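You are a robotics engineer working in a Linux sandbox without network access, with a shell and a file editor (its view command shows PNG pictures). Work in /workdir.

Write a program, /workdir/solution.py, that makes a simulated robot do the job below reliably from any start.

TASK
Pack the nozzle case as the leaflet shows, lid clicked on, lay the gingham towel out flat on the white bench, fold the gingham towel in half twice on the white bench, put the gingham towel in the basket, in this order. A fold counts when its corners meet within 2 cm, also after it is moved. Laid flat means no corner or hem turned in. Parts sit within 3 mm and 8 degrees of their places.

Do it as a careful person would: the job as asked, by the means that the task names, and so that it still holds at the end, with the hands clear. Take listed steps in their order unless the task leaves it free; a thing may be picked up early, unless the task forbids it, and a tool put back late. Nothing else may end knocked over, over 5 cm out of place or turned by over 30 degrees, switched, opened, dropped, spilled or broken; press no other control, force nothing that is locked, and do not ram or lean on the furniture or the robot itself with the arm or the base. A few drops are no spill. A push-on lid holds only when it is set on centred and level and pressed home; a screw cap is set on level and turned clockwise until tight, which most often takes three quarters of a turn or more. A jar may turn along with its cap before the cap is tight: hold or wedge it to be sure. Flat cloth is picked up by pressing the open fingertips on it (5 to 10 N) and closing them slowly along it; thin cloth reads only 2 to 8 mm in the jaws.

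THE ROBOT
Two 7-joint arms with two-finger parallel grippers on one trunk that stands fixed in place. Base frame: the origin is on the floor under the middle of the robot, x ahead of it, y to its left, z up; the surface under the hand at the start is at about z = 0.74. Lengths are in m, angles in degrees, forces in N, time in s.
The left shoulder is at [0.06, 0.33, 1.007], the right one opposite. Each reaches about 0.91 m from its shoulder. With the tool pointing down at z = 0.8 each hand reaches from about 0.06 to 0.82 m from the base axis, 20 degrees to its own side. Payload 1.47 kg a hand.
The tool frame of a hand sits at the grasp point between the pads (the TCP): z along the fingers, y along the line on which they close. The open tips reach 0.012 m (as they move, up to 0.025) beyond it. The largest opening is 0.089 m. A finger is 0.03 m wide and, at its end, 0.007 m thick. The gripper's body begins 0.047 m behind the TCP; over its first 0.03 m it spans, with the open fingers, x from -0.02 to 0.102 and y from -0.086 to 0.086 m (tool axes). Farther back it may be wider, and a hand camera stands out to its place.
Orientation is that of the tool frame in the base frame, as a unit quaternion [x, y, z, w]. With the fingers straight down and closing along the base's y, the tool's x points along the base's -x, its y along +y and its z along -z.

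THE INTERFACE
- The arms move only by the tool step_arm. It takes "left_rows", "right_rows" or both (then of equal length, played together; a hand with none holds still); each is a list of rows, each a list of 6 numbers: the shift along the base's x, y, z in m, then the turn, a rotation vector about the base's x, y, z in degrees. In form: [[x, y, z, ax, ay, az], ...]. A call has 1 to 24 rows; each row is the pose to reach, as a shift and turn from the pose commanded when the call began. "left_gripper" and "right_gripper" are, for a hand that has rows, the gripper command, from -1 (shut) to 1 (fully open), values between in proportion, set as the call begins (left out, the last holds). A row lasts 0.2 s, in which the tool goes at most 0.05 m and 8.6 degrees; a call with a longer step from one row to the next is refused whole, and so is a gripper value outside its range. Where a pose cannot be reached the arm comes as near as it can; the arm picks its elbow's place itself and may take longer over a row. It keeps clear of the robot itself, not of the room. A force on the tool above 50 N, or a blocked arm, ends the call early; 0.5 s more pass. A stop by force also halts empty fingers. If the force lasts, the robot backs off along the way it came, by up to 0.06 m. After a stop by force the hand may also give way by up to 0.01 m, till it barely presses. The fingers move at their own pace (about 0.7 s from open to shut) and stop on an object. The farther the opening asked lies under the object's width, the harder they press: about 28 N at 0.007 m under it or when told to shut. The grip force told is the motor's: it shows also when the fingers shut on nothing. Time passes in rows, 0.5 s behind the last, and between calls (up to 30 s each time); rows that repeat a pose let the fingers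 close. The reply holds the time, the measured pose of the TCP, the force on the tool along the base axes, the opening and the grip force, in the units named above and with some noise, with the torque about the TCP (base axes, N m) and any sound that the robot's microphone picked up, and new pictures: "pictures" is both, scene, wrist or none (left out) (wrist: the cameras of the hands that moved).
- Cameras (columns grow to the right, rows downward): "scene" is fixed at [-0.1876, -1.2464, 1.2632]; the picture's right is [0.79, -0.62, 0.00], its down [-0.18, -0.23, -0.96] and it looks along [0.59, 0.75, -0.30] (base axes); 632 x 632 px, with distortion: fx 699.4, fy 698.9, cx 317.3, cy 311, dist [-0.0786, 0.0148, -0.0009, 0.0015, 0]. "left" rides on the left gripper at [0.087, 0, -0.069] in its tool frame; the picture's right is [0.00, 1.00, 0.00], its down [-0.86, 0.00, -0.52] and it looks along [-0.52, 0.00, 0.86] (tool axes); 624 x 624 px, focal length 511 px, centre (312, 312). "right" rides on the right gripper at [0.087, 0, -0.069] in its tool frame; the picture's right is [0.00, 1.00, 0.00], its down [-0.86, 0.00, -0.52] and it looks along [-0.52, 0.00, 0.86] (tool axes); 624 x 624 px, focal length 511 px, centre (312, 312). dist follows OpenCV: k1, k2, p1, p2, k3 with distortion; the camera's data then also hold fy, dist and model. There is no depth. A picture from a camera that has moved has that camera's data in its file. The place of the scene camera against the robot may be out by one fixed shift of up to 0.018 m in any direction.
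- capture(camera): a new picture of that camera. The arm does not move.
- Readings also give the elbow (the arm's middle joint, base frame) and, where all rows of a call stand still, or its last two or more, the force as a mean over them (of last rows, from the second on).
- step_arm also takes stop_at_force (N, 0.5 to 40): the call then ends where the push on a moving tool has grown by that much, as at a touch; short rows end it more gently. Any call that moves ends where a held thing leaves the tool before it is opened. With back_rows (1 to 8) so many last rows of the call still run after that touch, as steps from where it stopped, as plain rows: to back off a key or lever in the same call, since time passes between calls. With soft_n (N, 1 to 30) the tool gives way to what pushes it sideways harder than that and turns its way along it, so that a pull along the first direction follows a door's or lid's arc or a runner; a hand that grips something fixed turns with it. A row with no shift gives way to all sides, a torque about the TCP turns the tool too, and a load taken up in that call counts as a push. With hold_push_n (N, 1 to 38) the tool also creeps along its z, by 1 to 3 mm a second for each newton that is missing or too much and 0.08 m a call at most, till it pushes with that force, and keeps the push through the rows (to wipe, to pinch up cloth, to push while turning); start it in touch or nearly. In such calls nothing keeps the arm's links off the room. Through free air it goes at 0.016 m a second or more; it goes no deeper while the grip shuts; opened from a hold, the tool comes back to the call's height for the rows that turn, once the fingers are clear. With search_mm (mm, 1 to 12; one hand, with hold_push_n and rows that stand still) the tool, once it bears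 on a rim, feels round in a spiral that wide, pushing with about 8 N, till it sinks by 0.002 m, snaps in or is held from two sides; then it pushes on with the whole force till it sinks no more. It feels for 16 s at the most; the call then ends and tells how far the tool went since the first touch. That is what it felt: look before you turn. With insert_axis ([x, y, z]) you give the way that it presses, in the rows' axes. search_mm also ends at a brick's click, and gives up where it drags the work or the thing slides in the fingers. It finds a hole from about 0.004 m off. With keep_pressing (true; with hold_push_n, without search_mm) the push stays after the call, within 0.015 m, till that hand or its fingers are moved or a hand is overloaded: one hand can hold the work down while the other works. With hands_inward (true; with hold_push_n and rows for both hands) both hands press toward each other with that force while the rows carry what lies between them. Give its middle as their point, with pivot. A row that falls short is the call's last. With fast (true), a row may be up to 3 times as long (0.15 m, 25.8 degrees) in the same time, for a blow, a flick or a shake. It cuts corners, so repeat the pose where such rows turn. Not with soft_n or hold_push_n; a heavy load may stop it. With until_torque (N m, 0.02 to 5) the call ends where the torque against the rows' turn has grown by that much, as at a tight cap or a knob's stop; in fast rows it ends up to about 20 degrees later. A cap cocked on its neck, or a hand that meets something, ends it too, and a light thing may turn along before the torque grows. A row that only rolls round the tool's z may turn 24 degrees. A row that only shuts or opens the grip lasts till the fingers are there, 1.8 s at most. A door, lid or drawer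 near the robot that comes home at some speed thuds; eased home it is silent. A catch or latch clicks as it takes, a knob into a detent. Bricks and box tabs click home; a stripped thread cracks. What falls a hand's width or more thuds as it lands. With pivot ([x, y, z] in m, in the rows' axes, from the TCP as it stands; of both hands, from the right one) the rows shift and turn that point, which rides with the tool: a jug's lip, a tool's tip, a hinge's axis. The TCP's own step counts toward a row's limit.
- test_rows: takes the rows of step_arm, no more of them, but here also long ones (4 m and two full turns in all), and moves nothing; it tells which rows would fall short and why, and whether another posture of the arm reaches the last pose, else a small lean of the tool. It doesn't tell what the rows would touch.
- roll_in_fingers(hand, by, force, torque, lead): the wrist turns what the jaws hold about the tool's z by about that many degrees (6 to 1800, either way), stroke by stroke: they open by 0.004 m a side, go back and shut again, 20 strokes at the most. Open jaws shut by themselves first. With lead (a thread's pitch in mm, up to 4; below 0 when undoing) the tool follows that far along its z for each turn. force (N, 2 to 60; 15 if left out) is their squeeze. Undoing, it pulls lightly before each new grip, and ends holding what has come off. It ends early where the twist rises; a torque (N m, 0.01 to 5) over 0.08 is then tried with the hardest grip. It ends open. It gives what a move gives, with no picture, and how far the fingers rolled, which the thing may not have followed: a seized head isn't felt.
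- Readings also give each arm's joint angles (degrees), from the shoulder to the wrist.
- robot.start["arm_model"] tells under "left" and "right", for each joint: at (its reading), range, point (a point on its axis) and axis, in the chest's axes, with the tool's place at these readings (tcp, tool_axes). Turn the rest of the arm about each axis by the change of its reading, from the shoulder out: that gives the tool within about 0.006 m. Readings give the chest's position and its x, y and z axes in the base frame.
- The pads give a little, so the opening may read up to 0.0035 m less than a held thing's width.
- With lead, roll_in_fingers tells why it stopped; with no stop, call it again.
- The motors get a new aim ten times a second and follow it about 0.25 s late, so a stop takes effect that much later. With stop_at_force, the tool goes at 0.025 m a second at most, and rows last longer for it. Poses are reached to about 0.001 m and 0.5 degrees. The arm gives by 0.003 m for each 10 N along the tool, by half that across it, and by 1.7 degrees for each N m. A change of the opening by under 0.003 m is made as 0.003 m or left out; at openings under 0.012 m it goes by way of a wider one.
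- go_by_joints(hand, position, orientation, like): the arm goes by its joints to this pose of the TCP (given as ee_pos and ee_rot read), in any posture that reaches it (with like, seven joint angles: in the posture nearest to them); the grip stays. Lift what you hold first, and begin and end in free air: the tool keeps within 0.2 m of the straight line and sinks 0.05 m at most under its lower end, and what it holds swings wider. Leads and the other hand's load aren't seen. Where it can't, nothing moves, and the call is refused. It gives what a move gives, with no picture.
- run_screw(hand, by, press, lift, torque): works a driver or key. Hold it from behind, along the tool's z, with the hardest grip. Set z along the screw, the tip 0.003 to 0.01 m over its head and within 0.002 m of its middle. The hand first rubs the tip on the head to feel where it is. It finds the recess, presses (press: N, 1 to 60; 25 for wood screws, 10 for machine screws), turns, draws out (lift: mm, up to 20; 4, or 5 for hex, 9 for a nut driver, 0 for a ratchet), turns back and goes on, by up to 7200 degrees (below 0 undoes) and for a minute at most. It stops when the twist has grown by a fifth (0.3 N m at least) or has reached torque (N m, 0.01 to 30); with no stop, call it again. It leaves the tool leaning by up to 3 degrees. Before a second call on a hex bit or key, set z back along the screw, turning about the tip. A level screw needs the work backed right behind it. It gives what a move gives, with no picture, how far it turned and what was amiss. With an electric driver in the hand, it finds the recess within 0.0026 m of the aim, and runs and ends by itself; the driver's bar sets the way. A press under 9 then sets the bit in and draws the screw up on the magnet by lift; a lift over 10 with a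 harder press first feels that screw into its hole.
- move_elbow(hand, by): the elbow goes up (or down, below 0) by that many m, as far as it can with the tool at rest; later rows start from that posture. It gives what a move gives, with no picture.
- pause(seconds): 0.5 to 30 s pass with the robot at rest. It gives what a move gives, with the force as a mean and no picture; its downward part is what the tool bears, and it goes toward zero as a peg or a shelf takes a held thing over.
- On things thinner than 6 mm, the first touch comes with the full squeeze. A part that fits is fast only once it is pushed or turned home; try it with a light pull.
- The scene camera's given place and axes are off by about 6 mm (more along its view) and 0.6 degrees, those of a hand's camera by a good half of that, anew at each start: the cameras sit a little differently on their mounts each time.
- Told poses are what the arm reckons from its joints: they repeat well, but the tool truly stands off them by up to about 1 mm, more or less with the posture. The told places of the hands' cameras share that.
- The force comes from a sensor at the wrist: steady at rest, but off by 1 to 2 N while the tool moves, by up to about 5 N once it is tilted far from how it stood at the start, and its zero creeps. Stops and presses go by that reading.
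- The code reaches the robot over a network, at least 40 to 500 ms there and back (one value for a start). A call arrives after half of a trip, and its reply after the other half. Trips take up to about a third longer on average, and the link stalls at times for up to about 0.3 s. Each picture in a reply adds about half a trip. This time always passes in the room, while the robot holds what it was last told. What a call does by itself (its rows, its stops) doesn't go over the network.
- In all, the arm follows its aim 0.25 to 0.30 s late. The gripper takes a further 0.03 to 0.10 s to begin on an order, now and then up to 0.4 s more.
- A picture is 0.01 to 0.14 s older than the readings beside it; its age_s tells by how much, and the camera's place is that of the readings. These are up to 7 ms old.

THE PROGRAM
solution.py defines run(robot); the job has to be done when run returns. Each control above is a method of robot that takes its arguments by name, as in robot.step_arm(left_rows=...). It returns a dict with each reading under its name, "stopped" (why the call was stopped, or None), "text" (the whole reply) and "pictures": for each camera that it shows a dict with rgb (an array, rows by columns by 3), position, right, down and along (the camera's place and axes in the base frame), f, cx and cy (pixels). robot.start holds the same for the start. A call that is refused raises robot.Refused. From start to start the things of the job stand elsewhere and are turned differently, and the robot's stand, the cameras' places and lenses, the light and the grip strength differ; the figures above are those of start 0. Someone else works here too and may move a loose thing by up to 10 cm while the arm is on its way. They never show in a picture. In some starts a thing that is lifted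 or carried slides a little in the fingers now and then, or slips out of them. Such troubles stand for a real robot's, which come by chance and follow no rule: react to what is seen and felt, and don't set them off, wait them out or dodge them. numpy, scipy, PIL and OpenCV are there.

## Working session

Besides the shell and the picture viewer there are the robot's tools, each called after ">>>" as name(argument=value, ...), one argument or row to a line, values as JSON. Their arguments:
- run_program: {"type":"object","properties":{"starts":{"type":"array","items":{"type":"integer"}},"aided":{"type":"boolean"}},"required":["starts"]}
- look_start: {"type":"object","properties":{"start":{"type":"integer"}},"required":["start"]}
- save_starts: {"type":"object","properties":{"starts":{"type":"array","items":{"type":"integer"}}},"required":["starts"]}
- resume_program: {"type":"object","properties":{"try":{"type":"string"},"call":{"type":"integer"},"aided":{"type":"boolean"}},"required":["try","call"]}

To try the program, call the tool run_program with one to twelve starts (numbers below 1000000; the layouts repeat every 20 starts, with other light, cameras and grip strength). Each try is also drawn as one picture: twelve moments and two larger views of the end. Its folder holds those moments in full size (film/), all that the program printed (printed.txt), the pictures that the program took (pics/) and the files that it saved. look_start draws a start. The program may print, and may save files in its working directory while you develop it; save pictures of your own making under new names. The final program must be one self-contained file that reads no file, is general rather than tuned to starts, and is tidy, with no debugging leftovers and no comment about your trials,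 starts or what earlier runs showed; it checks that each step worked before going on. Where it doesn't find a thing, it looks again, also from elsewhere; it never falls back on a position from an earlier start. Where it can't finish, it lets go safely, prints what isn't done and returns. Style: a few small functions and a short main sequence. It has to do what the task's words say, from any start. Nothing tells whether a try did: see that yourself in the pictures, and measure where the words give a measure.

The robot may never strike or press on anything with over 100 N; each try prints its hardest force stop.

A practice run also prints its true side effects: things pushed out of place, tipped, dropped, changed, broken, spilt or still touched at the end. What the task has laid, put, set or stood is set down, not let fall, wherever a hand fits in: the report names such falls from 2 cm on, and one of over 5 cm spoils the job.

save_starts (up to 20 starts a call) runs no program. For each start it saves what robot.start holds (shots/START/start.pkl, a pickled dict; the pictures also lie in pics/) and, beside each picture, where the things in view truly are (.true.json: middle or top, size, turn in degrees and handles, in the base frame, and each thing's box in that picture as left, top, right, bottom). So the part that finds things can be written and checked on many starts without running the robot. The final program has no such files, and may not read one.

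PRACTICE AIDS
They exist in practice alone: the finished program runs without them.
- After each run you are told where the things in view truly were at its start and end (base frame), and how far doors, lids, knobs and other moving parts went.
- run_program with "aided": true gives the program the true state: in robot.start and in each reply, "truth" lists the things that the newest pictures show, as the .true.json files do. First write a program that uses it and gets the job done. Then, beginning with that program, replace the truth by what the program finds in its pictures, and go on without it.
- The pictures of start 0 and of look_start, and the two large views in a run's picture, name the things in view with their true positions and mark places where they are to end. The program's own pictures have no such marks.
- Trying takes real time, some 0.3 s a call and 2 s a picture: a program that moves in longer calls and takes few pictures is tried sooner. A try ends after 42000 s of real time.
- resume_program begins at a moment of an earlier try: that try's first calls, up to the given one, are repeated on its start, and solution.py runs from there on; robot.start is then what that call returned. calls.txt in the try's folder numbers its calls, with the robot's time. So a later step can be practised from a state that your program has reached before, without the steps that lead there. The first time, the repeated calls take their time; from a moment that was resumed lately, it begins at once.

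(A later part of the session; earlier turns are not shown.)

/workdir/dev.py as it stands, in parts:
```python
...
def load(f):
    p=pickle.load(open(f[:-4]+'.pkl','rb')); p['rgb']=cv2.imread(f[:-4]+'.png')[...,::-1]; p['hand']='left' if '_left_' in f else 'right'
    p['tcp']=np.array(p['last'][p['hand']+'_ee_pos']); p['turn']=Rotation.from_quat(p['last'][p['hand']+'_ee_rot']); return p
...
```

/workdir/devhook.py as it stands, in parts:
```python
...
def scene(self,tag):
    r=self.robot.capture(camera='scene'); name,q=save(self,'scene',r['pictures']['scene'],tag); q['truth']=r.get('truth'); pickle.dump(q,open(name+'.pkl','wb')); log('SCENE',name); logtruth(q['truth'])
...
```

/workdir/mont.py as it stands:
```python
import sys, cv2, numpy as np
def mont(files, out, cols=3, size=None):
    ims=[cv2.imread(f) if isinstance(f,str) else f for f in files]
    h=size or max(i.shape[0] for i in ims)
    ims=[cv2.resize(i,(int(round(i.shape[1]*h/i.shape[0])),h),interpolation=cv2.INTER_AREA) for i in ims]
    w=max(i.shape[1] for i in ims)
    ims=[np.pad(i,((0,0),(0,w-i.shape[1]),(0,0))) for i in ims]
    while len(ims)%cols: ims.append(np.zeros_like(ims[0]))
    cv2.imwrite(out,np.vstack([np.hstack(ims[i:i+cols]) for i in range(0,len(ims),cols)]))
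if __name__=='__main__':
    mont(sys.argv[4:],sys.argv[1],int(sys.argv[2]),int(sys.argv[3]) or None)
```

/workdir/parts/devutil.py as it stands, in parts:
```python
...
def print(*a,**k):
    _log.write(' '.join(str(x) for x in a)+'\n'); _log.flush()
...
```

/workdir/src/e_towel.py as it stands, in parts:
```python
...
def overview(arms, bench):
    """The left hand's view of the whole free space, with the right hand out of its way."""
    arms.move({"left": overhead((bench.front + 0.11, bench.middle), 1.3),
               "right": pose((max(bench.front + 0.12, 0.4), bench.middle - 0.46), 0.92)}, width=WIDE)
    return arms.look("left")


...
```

View /workdir/start0/pics/000_scene.png

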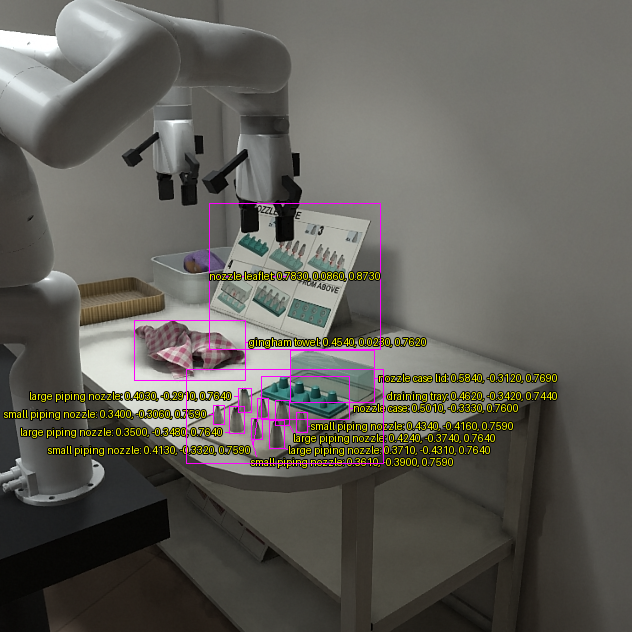

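```bash
cd /workdir && python3 sumcloth.py 014 | cut -c1-220; ls runs/014_start417 runs/014_start417/film | head -100; cat exp6.py
```

```text
412 (-9,-5|0.71) (1,-4|0.62) s1.5/4.8 g370 
   spread0 [410 299 413 310] [101 101 139 90] 0.929 T[412 244 421 312] z30 s7.8/5.9 STOP:(left hand): the held thing left the tool; the comma SETBACK stopped in row 3 (left hand): the held thing left th END max504 z85
413 (-9,-4|0.69) (-12,7|0.60) s1.6/1.2 g459 
   spread0 [9 356 190 305] [92 73 97 140] 0.313 T[364 159 186 299] z51 SETBACK a pose was out of reach END max364 z51
414 (-7,-2|0.70) (4,-3|0.59) s1.7/3.6 g372 
   spread0 [469 261 414 282] [90 97 129 76] 0.828 T[395 225 472 266] z40 s2.4/2.4 g446 
   spread1 [463 307 474 310] [97 88 92 81] 0.983 T[472 310 458 307] z18 s0.0/1.9 SETBACK missed the towel END max563 z18
415 (-6,-6|0.70) (-12,6|0.63) s1.5/0.0 SETBACK missed the towel END max304 z71
416 (-12,-5|0.70) (-12,3|0.58) s1.7/4.0 g370 
   spread0 [426 305 456 310] [99 104 95 90] 0.946 T[388 302 459 312] z23 
   wiped0 [426 311 441 313] [101 101 101 90] 0.917 T[387 296 445 314] z26 s2.7/0.0 SETBACK missed the towel END max523 z26
417 (-8,-3|0.69) (2,-4|0.58) s1.6/4.0 g370 
   spread0 [453 262 406 312] [88 98 97 83] 0.859 T[412 257 457 309] z30 s2.4/2.4 g451 
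   spread1 [475 292 472 310] [90 115 97 88] 0.994 T[471 308 473 307] z14 
   wiped1 [468 314 458 315] [90 95 88 88] 0.992 T[459 314 470 312] z14 s2.8/2.8 d[19 21 -15 -18] 
   fold1 [483 148 470 143] [72 83 99 99] 0.482 T[-16, 7, -13][-14, -3, 1] z31 s4.4/3.2 d[-17 19 18 -17] 
   fold2 [146 203 187 227] [117 95 106 88] 0.267 T[[10 12] [4 3] [-18 -25] [4 10]] max46 z28 s10.0 END max98 z45
418 (-9,-6|0.69) (2,-7|0.59) s1.6/6.4 g371 
   spread0 [417 301 466 311] [92 103 101 90] 0.952 T[420 309 470 312] z25 
   wiped0 [471 298 463 313] [95 90 99 90] 0.981 T[475 304 465 316] z12 s3.2/2.8 g450 
   spread1 [471 275 467 301] [95 90 125 92] 0.976 T[467 265 459 307] z17 s2.8/2.3 g445 
   spread2 [468 289 470 305] [97 81 101 90] 0.972 T[460 295 475 307] z25 
   wiped2 [472 307 462 310] [99 88 97 90] 0.987 T[470 312 465 313] z7 s0.0/2.3 SETBACK missed the towel END max563 z13
419 (-8,-6|0.71) (4,-9|0.60) s1.7/2.0 g371 
   spread0 [430 282 459 310] [99 108 140 88] 0.950 T[432 279 451 309] z25 s8.7/2.5 g418 
   spread1 [463 289 455 314] [92 119 108 85] 0.968 T[455 282 464 310] z17 
   wiped1 [464 302 457 315] [97 113 97 83] 0.979 T[456 300 466 310] z17 s2.5/6.4 g442 
   spread2 [460 307 468 310] [97 117 97 88] 0.993 T[467 305 465 305] z17 
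   wiped2 [474 302 465 317] [95 97 99 88] 0.995 T[464 308 474 312] z17 s0.0/0.8 SETBACK missed the towel END max557 z17
420 (-7,0|0.70) (7,1|0.60) s1.6/2.3 g372 
   spread0 [450 271 436 310] [88 139 75 77] 0.861 T[428 274 423 307] z34 s2.9/2.9 g434 
   spread1 [472 266 468 309] [81 134 86 83] 0.902 T[465 290 429 308] z25 s2.3/2.9 g452 
   spread2 [470 259 465 313] [88 134 85 83] 0.906 T[461 290 434 312] z18 s7.5/0.0 SETBACK missed the towel END max561 z18
421 (-9,-4|0.70) (2,-6|0.60) s1.5/0.0 SETBACK missed the towel END max305 z72
422 (-7,-5|0.69) (-9,3|0.66) s1.6/0.6 SETBACK missed the towel END max304 z71
423 (-10,-2|0.68) (3,-2|0.58) s1.2/2.4 STOP:(left hand): the held thing left the tool; the comma SETBACK stopped in row 9 (left hand): the held thing left th END max349 z365
runs/014_start417:
001_left_overview.pkl
001_left_overview.png
002_left_overview.pkl
002_left_overview.png
003_left_hover.pkl
003_left_hover.png
004_right_hover.pkl
004_right_hover.png
005_scene_taut.pkl
005_scene_taut.png
006_left_overview.pkl
006_left_overview.png
007_left_hover.pkl
007_left_hover.png
008_right_hover.pkl
008_right_hover.png
009_scene_taut.pkl
009_scene_taut.png
010_left_overview.pkl
010_left_overview.png
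011_left_overview.pkl
011_left_overview.png
012_left_hover.pkl
012_left_hover.png
013_right_hover.pkl
013_right_hover.png
014_scene_pinched1.pkl
014_scene_pinched1.png
015_left_overview.pkl
015_left_overview.png
016_right_hover.pkl
016_right_hover.png
017_left_hover.pkl
017_left_hover.png
018_scene_pinched2.pkl
018_scene_pinched2.png
019_scene_hang2.pkl
019_scene_hang2.png
020_left_overview.pkl
020_left_overview.png
021_left_look_around.pkl
021_left_look_around.png
022_left_hover.pkl
022_left_hover.png
023_scene_lip.pkl
023_scene_lip.png
024_scene_lifted.pkl
024_scene_lifted.png
025_scene_rim.pkl
025_scene_rim.png
026_scene_in.pkl
026_scene_in.png
027_left_to_basket.pkl
027_left_to_basket.png
calls.txt
film
film.png
log.txt
pics
printed.txt
solution.py

runs/014_start417/film:
00_0s.png
01_17s.png
02_35s.png
03_58s.png
04_70s.png
05_89s.png
06_106s.png
07_118s.png
08_141s.png
09_164s.png
10_180s.png
11_194s.png
exec(open('/workdir/parts/motion.py').read()); exec(open('/workdir/parts/devutil.py').read())
LAY=pickle.load(open('/workdir/layouts.pkl','rb'))[START%20]
L=('left',)
class Abort(Exception): pass
def mv(a,paths,**k):
    r=a.move(paths,**k)
    if r and 'changed by' not in r: say(a,'ABORT '+r[:60]); raise Abort()
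def pinch(a,spots,width,push=6,need=0.0008,slow=False,inward=None):
    H=tuple(spots)
    mv(a,{h:[pose(p,0.83,y)] for h,(p,y) in spots.items()},width=width)
    for k in range(3):
        mv(a,{h:pose(spots[h][0]+(k*0.006*inward[h] if inward else 0),0.769,spots[h][1]) for h in H})
        a.hold(H,rows=3,hold_push_n=push)
        if slow:
            for w in np.arange(width-0.012,0.012,-0.012): a.hold(H,rows=1,hold_push_n=push,width=w)
        a.hold(H,rows=4,hold_push_n=push,width=0); say(a,'shut')
        H=tuple(h for h in H if a.opening(h)<need)
        if not H or k==2: return not H
        a.hold(H,width=width); width+=0.01; a.shift(H,(0,0,0.025)); a.hold(H,width=width)
def rel(a,C,hands=HANDS):
    if C is None: return
    for h in hands:
        d=C-np.array(a.last[h+'_ee_pos']); i=np.argmin(np.linalg.norm(d,axis=1)); print('      ',h,'nearest corner',i,d[i])
def body(a):
    v=START%100; front=LAY['front']; yc=(LAY['tray']+LAY['basket'])/2
    def top(tag):
        mv(a,{'left':pose((front+0.06,yc),1.196,180,-31),'right':pose((front+0.12,yc-0.33),0.92,180)},rest=1,width=0.089); say(a,'top'); p=snap(a,'left',tag); return towel(p,tag)
    def spread(inset,press):
        Y={h:wrap(a.aim[h][3],about=180) for h in HANDS}
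        def both(x,z,w): return {'left':pose((x,yc+w/2),z,Y['left']),'right':pose((x,yc-w/2),z,Y['right'])}
        x=front+0.30; w=np.linalg.norm(a.aim['left'][:2]-a.aim['right'][:2])
        mv(a,{h:[a.aim[h]+[0,0,0.05,0,0,0],both(x,1.10,w-0.02)[h]] for h in HANDS}); say(a,'up')
        mv(a,both(x,1.10,0.47),step=0.01,stop_at_force=1.5); say(a,'taut'); rel(a,towel(snap(a,'scene','taut')))
        w=a.aim['left'][1]-a.aim['right'][1]-0.006
        xs=front+0.40
        mv(a,both(xs,1.085,w),step=0.025,rest=2)
        path=[both(xs-0.08,1.03,w),both(front+0.075+inset,0.80,w),both(front+0.03+inset,0.772,w)]
        mv(a,{h:[q[h] for q in path] for h in HANDS},step=0.045); say(a,'laid')
        if press:
            mv(a,both(front+0.03+inset,0.767,w)); a.hold(HANDS,rows=2,hold_push_n=3); a.hold(HANDS,rows=3,hold_push_n=3,width=0.035); say(a,'opened')
            if press==2:
                a.move({h:a.aim[h]+[0,0.015*s,0,0,0,0] for h,s in (('left',1),('right',-1))},step=0.005,hold_push_n=3); say(a,'smoothed')
        else: a.hold(HANDS,width=0.035)
        a.shift(HANDS,(0,0,0.06))
    C=top('start')
    pinch(a,{'left':(C[3,:2]+[0.004,-0.004],180),'right':(C[2,:2]+[0.008,0.008],180)},0.04)
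    spread(0.02,v%3)
    C=top('flat1')
    along,across,width,yl=[(0.012,0.012,0.04,180),(0.012,0.012,0.04,90),(0.014,0.014,0.05,135),(0.018,0.010,0.05,180)][v%4]
    def spots(cl,cr,yl):
        e=(cl-cr)/np.linalg.norm(cl-cr); n=np.array([e[1],-e[0]]); t=heading(e)-90
        return {'left':(cl-e*along+n*across,yl+t),'right':(cr+e*along+n*across,360-yl+t)},{'left':n-e,'right':n+e}
    S,I=spots(C[3,:2],C[2,:2],yl)
    if not pinch(a,S,width,inward=I): raise Abort()
    spread(across,v%3)
    C=top('flat2')
    # fold 1 by the crease
    ml=(C[0,:2]+C[3,:2])/2; mr=(C[1,:2]+C[2,:2])/2; e=(ml-mr)/np.linalg.norm(ml-mr); t=heading(e)-90
    ins=[0.02,0.035][v%2]
    if not pinch(a,{'left':(ml-e*ins,90+t),'right':(mr+e*ins,270+t)},0.045,inward={'left':-e,'right':e}): raise Abort()
    w=np.linalg.norm(ml-mr)-2*ins+0.005
    def both(x,z): return {'left':pose((x,yc+w/2),z,90),'right':pose((x,yc-w/2),z,270)}
    x=(ml[0]+mr[0])/2
    mv(a,{h:[a.aim[h]+[0,0,0.02,0,0,0],both(x,0.90)[h],both(front+0.29,0.94)[h]] for h in HANDS},step=0.035,rest=2); say(a,'hang1'); towel(snap(a,'scene','hang1'))
    path=[both(front+0.22,0.89),both(front+0.11,0.79),both(front+0.07,0.771)]
    mv(a,{h:[q[h] for q in path] for h in HANDS},step=0.04); say(a,'laid1'); towel(snap(a,'scene','laid1'))
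    a.hold(HANDS,width=0.025); a.shift(HANDS,(0,0,0.06))
    C=top('fold1')
    Lc=(C[0,:2]+C[3,:2])/2; Rc=(C[1,:2]+C[2,:2])/2; e=(Lc-Rc)/np.linalg.norm(Lc-Rc); n=np.array([e[1],-e[0]]); y=heading(e)+90
    back,w2,push,slow=[(0.075,0.06,8,False),(0.06,0.06,6,True),(0.045,0.05,10,False)][v//4%3]
    p=(Lc+Rc)/2-n*back
    pinch(a,{'left':(p,y)},w2,push=push,slow=slow,need=0.0036)
    mv(a,{'left':[a.aim['left']+[0,0,0.02,0,0,0],pose(p,0.97,y),pose(p-e*0.11,1.02,y)]},step=0.035,rest=2); say(a,'hang2'); towel(snap(a,'scene','hang2'))
    mv(a,{'left':[pose(p-e*0.04,0.97,y),pose(p+e*0.14,0.795,y),pose(p+e*0.18,0.774,y)]},step=0.04); say(a,'laid2'); towel(snap(a,'scene','laid2'))
    a.hold(L,width=0.03); a.shift(L,(0,0,0.06))
    C=top('fold2')
    p=p+e*0.17
    pinch(a,{'left':(p,y)},0.05,need=0.0036,inward={'left':-e})
    mv(a,{'left':[pose(p,0.79,y),pose(p-e*0.09,0.92,y),pose(p-e*0.1,1.06,y)]},step=0.035); say(a,'lifted'); towel(snap(a,'scene','lifted'))
    B=LAY['B']; b=np.array(B.get('top',B.get('centre'))[:2]); u=unit(B['yaw']+90); y=B['yaw']+180
    mv(a,{'left':[pose(b+u*0.13,1.06,y),pose(b+u*0.135,1.005,y)]},step=0.03,rest=2)
    mv(a,{'left':[pose(b+u*0.09,0.965,y),pose(b-u*0.08,0.81,y),pose(b-u*0.105,0.785,y)]},step=0.04); say(a,'inbasket'); towel(snap(a,'scene','in'))
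    a.hold(L,width=0.03); a.shift(L,(0,0,0.08))
    mv(a,{'left':pose(b-[0.1,0],1.05,180,-31)},width=0.089,rest=1); towel(snap(a,'left','end'),'end')
def run(robot):
    a=Arms(robot)
    try: body(a)
    except Abort: pass
    say(a,'end')
```

```bash
cd /workdir && R=runs/014_start417; python3 mont.py v/a.png 4 470 $R/002_left_overview.png $R/005_scene_taut.png $R/006_left_overview.png $R/010_left_overview.png $R/011_left_overview.png $R/014_scene_pinched1.png $R/015_left_overview.png $R/018_scene_pinched2.png $R/019_scene_hang2.png $R/020_left_overview.png $R/024_scene_lifted.png $R/027_left_to_basket.png; cat $R/calls.txt | head -5; python3 -c "import mujoco; print(mujoco.__version__)"; python3 -c "import numba"; which gcc g++ cc clang; nproc; free -g
```

```text
1 5.6 s step_arm
2 6.8 s step_arm
3 7.6 s step_arm
4 8.5 s step_arm
5 9.2 s step_arm
3.10.0
2
               total        used        free      shared  buff/cache   available
Mem:               3           0           3           0           0           3
Swap:              0           0           0Traceback (most recent call last):
  File "<string>", line 1, in <module>
    import numba
ModuleNotFoundError: No module named 'numba'
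which: no gcc in (/usr/local/sbin:/usr/local/bin:/usr/sbin:/usr/bin:/sbin:/bin)
which: no g++ in (/usr/local/sbin:/usr/local/bin:/usr/sbin:/usr/bin:/sbin:/bin)
which: no cc in (/usr/local/sbin:/usr/local/bin:/usr/sbin:/usr/bin:/sbin:/bin)
which: no clang in (/usr/local/sbin:/usr/local/bin:/usr/sbin:/usr/bin:/sbin:/bin)
```

View /workdir/v/a.png

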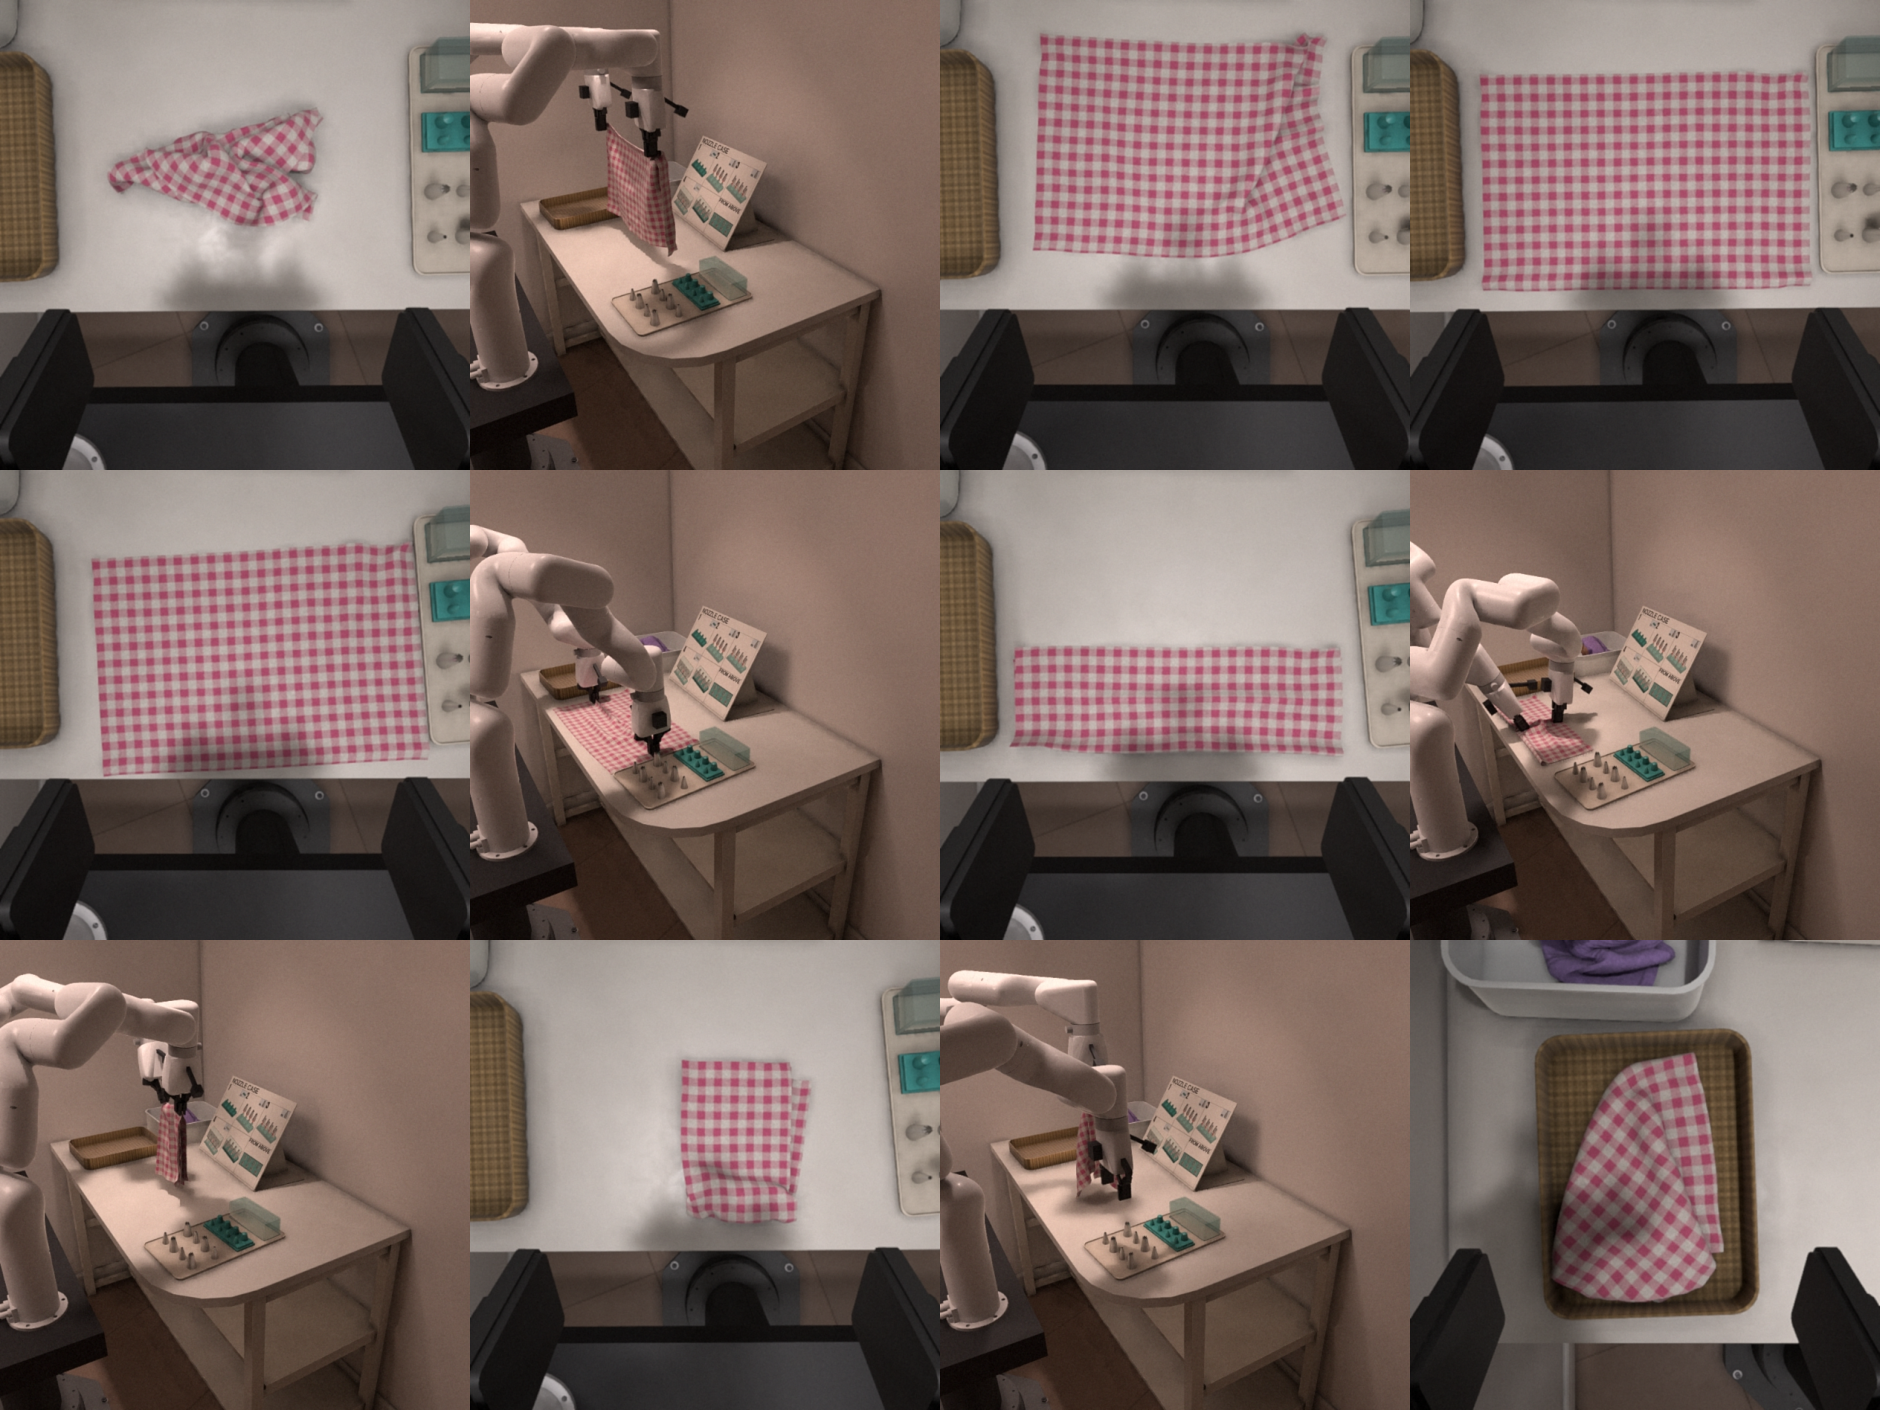

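```bash
cd /workdir && cat > t_over.py <<'E'
import sys,glob,cv2,numpy as np
from mont import mont
fs=[]
for d in sys.argv[3:]:
    F=sorted(glob.glob(f'runs/{d}/*overview.png'))[1:]
    ims=[cv2.imread(f)[20:440,20:604] for f in F][:int(sys.argv[2])]
    ims+= [np.zeros_like(ims[0])]*(int(sys.argv[2])-len(ims))
    fs+=ims
mont(fs,sys.argv[1],int(sys.argv[2]),340)
E
python3 t_over.py v/a.png 4 014_start414 014_start420 014_start418 014_start419 014_start416; grep -h -A1 "shut" runs/007_start*/log.txt | grep shut | awk 'NR<3' | cut -c1-250
```

```text
shut t=14.2 real=94 | l [0.423  0.1884 0.7663] F[-1.1, -0.4, 8.4] o=0.0028 | r [ 0.3836 -0.0723  0.7688] F[-0.5, 0.9, 5.8] o=0.0024  head pan, tilt: [3.9, 56.7]
shut t=39.1 real=432 | l [0.3329 0.2447 0.7675] F[0.5, -0.3, 6.8] o=0.0024 | r [ 0.3257 -0.0785  0.7685] F[0.4, -0.6, 4.8] o=0.0  head pan, tilt: [3.9, 56.7]
```

View /workdir/v/a.png

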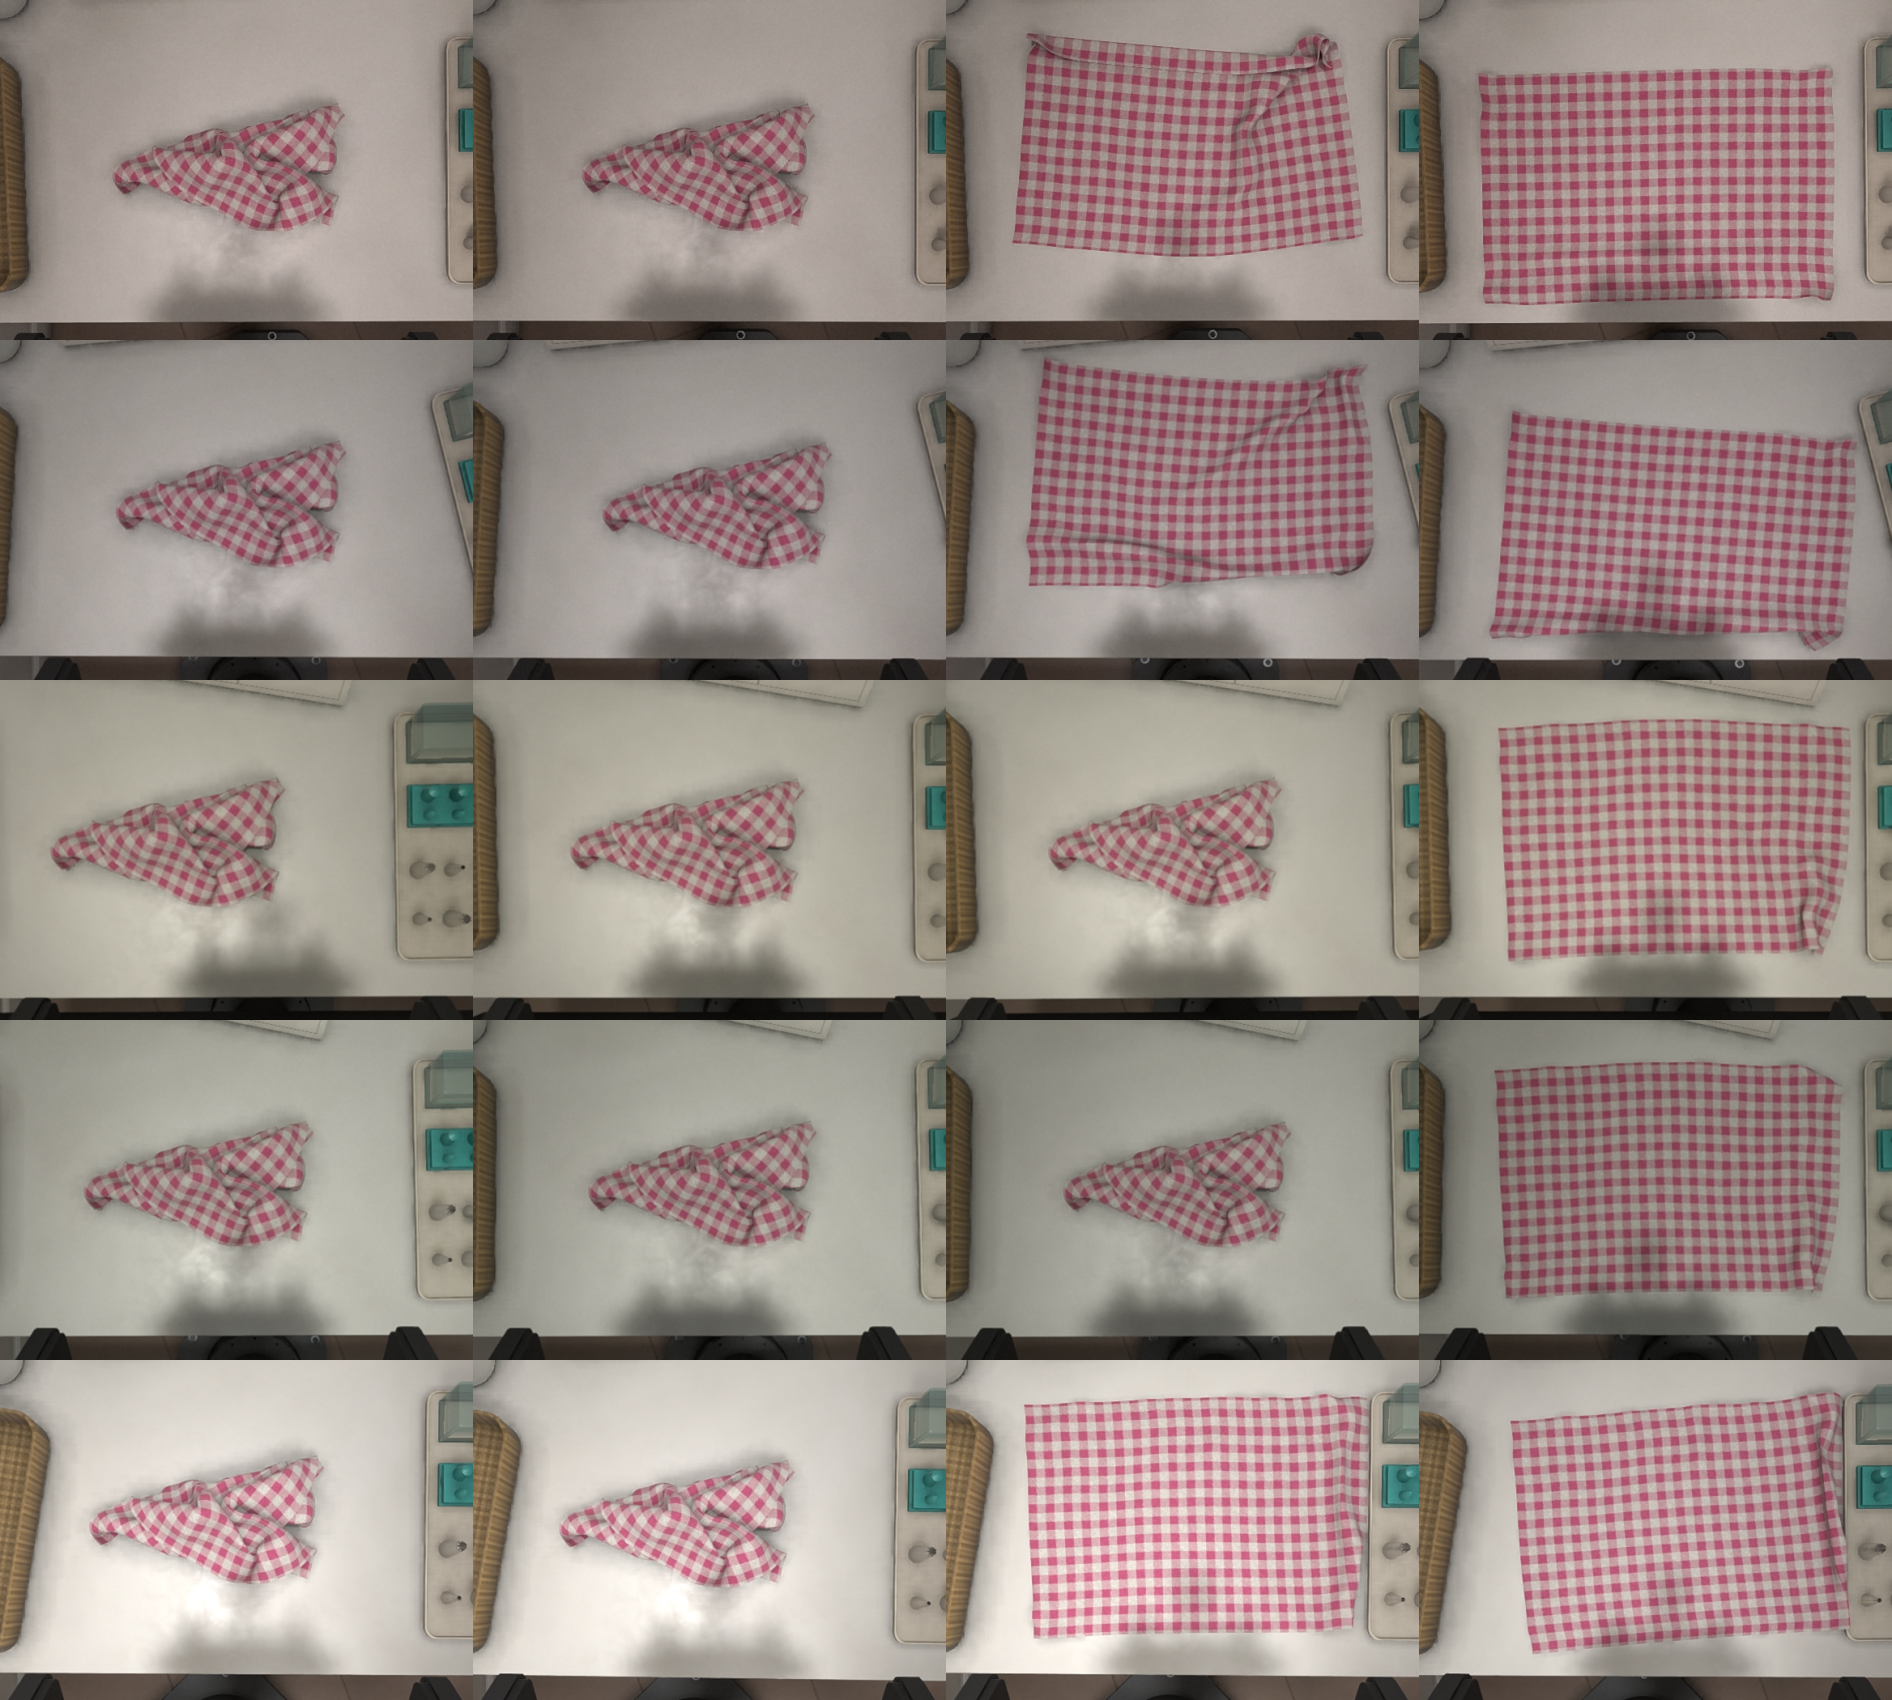

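```bash
cd /workdir && cat dev.py; python3 - <<'E'
import pickle,json,glob,numpy as np
L=pickle.load(open('layouts.pkl','rb'))
print(L[0].keys()); print(L[0]['B'])
T=json.load(open(sorted(glob.glob('shots/0/pics/*scene.true.json')+glob.glob('shots/0/*scene.true.json'))[0]))
T=T if isinstance(T,list) else T[list(T)[-1]]
for t in T:
    if 'leaf' in t['name'] or 'towel' in t['name']: print(t)
for s in range(20):
    l=L[s]; lf=None
    for f in glob.glob(f'shots/{s}/**/*.true.json',recursive=True):
        T=json.load(open(f)); T=T if isinstance(T,list) else T[list(T)[-1]]
        for t in T:
            if 'leaf' in t['name']: lf=t
    m=(l['tray']+l['basket'])/2
    print(s,'f %.3f m %.3f gap %.3f'%(l['front'],m,l['basket']-l['tray']),'B',np.round(l['B'].get('top',l['B'].get('centre'))[:2],3),l['B']['yaw'],'leaf',np.round(np.array(lf['centre'])-[l['front'],m,0],3),lf['yaw'])
E
grep -h "TRUE towel" runs/014_start417/log.txt | tail -12 | cut -c1-170
```

```text
import pickle,sys,glob,time,os
for _f in sorted(glob.glob('/workdir/src/[a-y]_*.py')): exec(open(_f).read())
from mont import mont
np.set_printoptions(precision=2,suppress=True,linewidth=200)
def load(f):
    p=pickle.load(open(f[:-4]+'.pkl','rb')); p['rgb']=cv2.imread(f[:-4]+'.png')[...,::-1]; p['hand']='left' if '_left_' in f else 'right'
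    p['tcp']=np.array(p['last'][p['hand']+'_ee_pos']); p['turn']=Rotation.from_quat(p['last'][p['hand']+'_ee_rot']); return p
def cal(p): return fit_mount(p,p['tcp'],p['turn'])
def things(p,name): return [t for t in p['truth'] if t['name']==name]
def bgr(v,gain=None):
    return np.clip(v.rgb[...,::-1]*(gain or 200/np.percentile(v.grey,90)),0,255).astype(np.uint8).copy()
def dots(im,px,col=(0,0,255),r=1):
    for p in np.reshape(px,(-1,2)):
        if np.all(np.abs(p)<5000): cv2.circle(im,tuple(np.round(p).astype(int).tolist()),r,col,-1)
def views(d,keys):
    fs=sorted(glob.glob(d+'/[0-9]*.png')); m=None
    for f in fs:
        if any(k in f for k in keys) and 'scene' not in f:
            p=load(f)
            if p.get('mount') is None and m is None: m=startmount(d)[0]
            yield f,p,View(p,p['tcp'],p['mount'][0] if p.get('mount') else m)

import json
def startmount(d,hand='left'):
    f=sorted(glob.glob(d+f'/pics/*{hand}.json'))[0]; p=json.load(open(f)); p['rgb']=cv2.imread(f[:-5]+'.png')[...,::-1]
    ax=np.array([p['right'],p['down'],p['along']]); tcp=np.array(p['position'])-(MOUNT+[0,0.0005,0])@ax
    return fit_mount(p,tcp,Rotation.from_quat([0,1,0,0]))
dict_keys(['front', 'tray', 'basket', 'by', 'B', 'all'])
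{'name': 'basket', 'top': [0.435, 0.471, 0.745], 'size': [0.225, 0.3], 'yaw': -93.0}
{'name': 'gingham towel', 'centre': [0.454, 0.023, 0.762], 'corners': [[0.534, -0.091, 0.749], [0.455, 0.199, 0.76], [0.417, 0.193, 0.761], [0.374, -0.082, 0.741]], 'top_z': 0.811, 'own_corners': [[0.441, 0.047, 0.741], [0.523, -0.1, 0.745], [0.374, -0.082, 0.741], [0.417, 0.193, 0.761]], 'lies_open': 0.21, 'box': [134, 320, 245, 380]}
{'name': 'nozzle leaflet', 'centre': [0.783, 0.086, 0.873], 'size': [0.42, 0.193, 0.265], 'yaw': -85.0, 'tilt': 0, 'foot_top_z': [0.74, 1.005], 'box': [209, 203, 380, 349]}
0 f 0.256 m 0.068 gap 0.555 B [0.435 0.471] -93.0 leaf [0.527 0.018 0.873] -85.0
     TRUE towel [[0.518, 0.312, 1.085], [0.518, -0.164, 1.086], [0.534, -0.16, 0.801], [0.533, 0.303, 0.803]] top 1.1 open 0.11
     TRUE towel [[0.327, 0.31, 0.741], [0.329, -0.163, 0.741], [0.637, -0.165, 0.741], [0.634, 0.306, 0.754]] top 0.754 open 1.0
     TRUE towel [[0.3, 0.272, 0.741], [0.323, -0.198, 0.741], [0.637, -0.176, 0.741], [0.612, 0.283, 0.754]] top 0.754 open 0.99
     TRUE towel [[0.319, 0.278, 0.741], [0.344, -0.197, 0.741], [0.622, -0.177, 0.741], [0.594, 0.286, 0.754]] top 0.757 open 0.91
     TRUE towel [[0.474, 0.313, 0.741], [0.476, -0.163, 0.743], [0.49, -0.16, 0.742], [0.49, 0.306, 0.754]] top 0.771 open 0.49
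     TRUE towel [[0.461, 0.296, 0.742], [0.478, -0.144, 0.742], [0.493, -0.142, 0.741], [0.476, 0.289, 0.755]] top 0.767 open 0.46
     TRUE towel [[0.553, -0.022, 0.786], [0.528, -0.034, 0.788], [0.509, -0.055, 0.799], [0.572, -0.029, 0.795]] top 1.028 open 0.06
     TRUE towel [[0.568, -0.039, 0.743], [0.562, -0.048, 0.741], [0.541, -0.076, 0.747], [0.563, -0.041, 0.76]] top 0.768 open 0.27
     TRUE towel [[0.546, -0.047, 0.762], [0.422, 0.053, 0.741], [0.445, -0.064, 0.849], [0.499, -0.046, 0.854]] top 1.08 open 0.11
     TRUE towel [[0.388, 0.404, 0.746], [0.373, 0.463, 0.755], [0.305, 0.369, 0.781], [0.358, 0.407, 0.79]] top 1.01 open 0.12
     TRUE towel [[0.398, 0.413, 0.746], [0.379, 0.462, 0.747], [0.408, 0.366, 0.746], [0.415, 0.408, 0.752]] top 0.788 open 0.28
     TRUE towel [[0.398, 0.413, 0.746], [0.379, 0.46, 0.747], [0.407, 0.366, 0.746], [0.414, 0.408, 0.752]] top 0.785 open 0.29Traceback (most recent call last):
  File "<stdin>", line 15, in <module>
TypeError: 'NoneType' object is not subscriptable
```

```bash
cd /workdir && python3 - <<'E'
import cv2
from mont import mont
a=cv2.imread('runs/014_start417/011_left_overview.png')[80:420,90:590]
b=cv2.imread('runs/014_start417/010_left_overview.png')[70:410,70:570]
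mont([a,b,'runs/014_start417/012_left_hover.png','runs/014_start417/013_right_hover.png'],'v/a.png',2,620)
E
```

```text
(no output)
```

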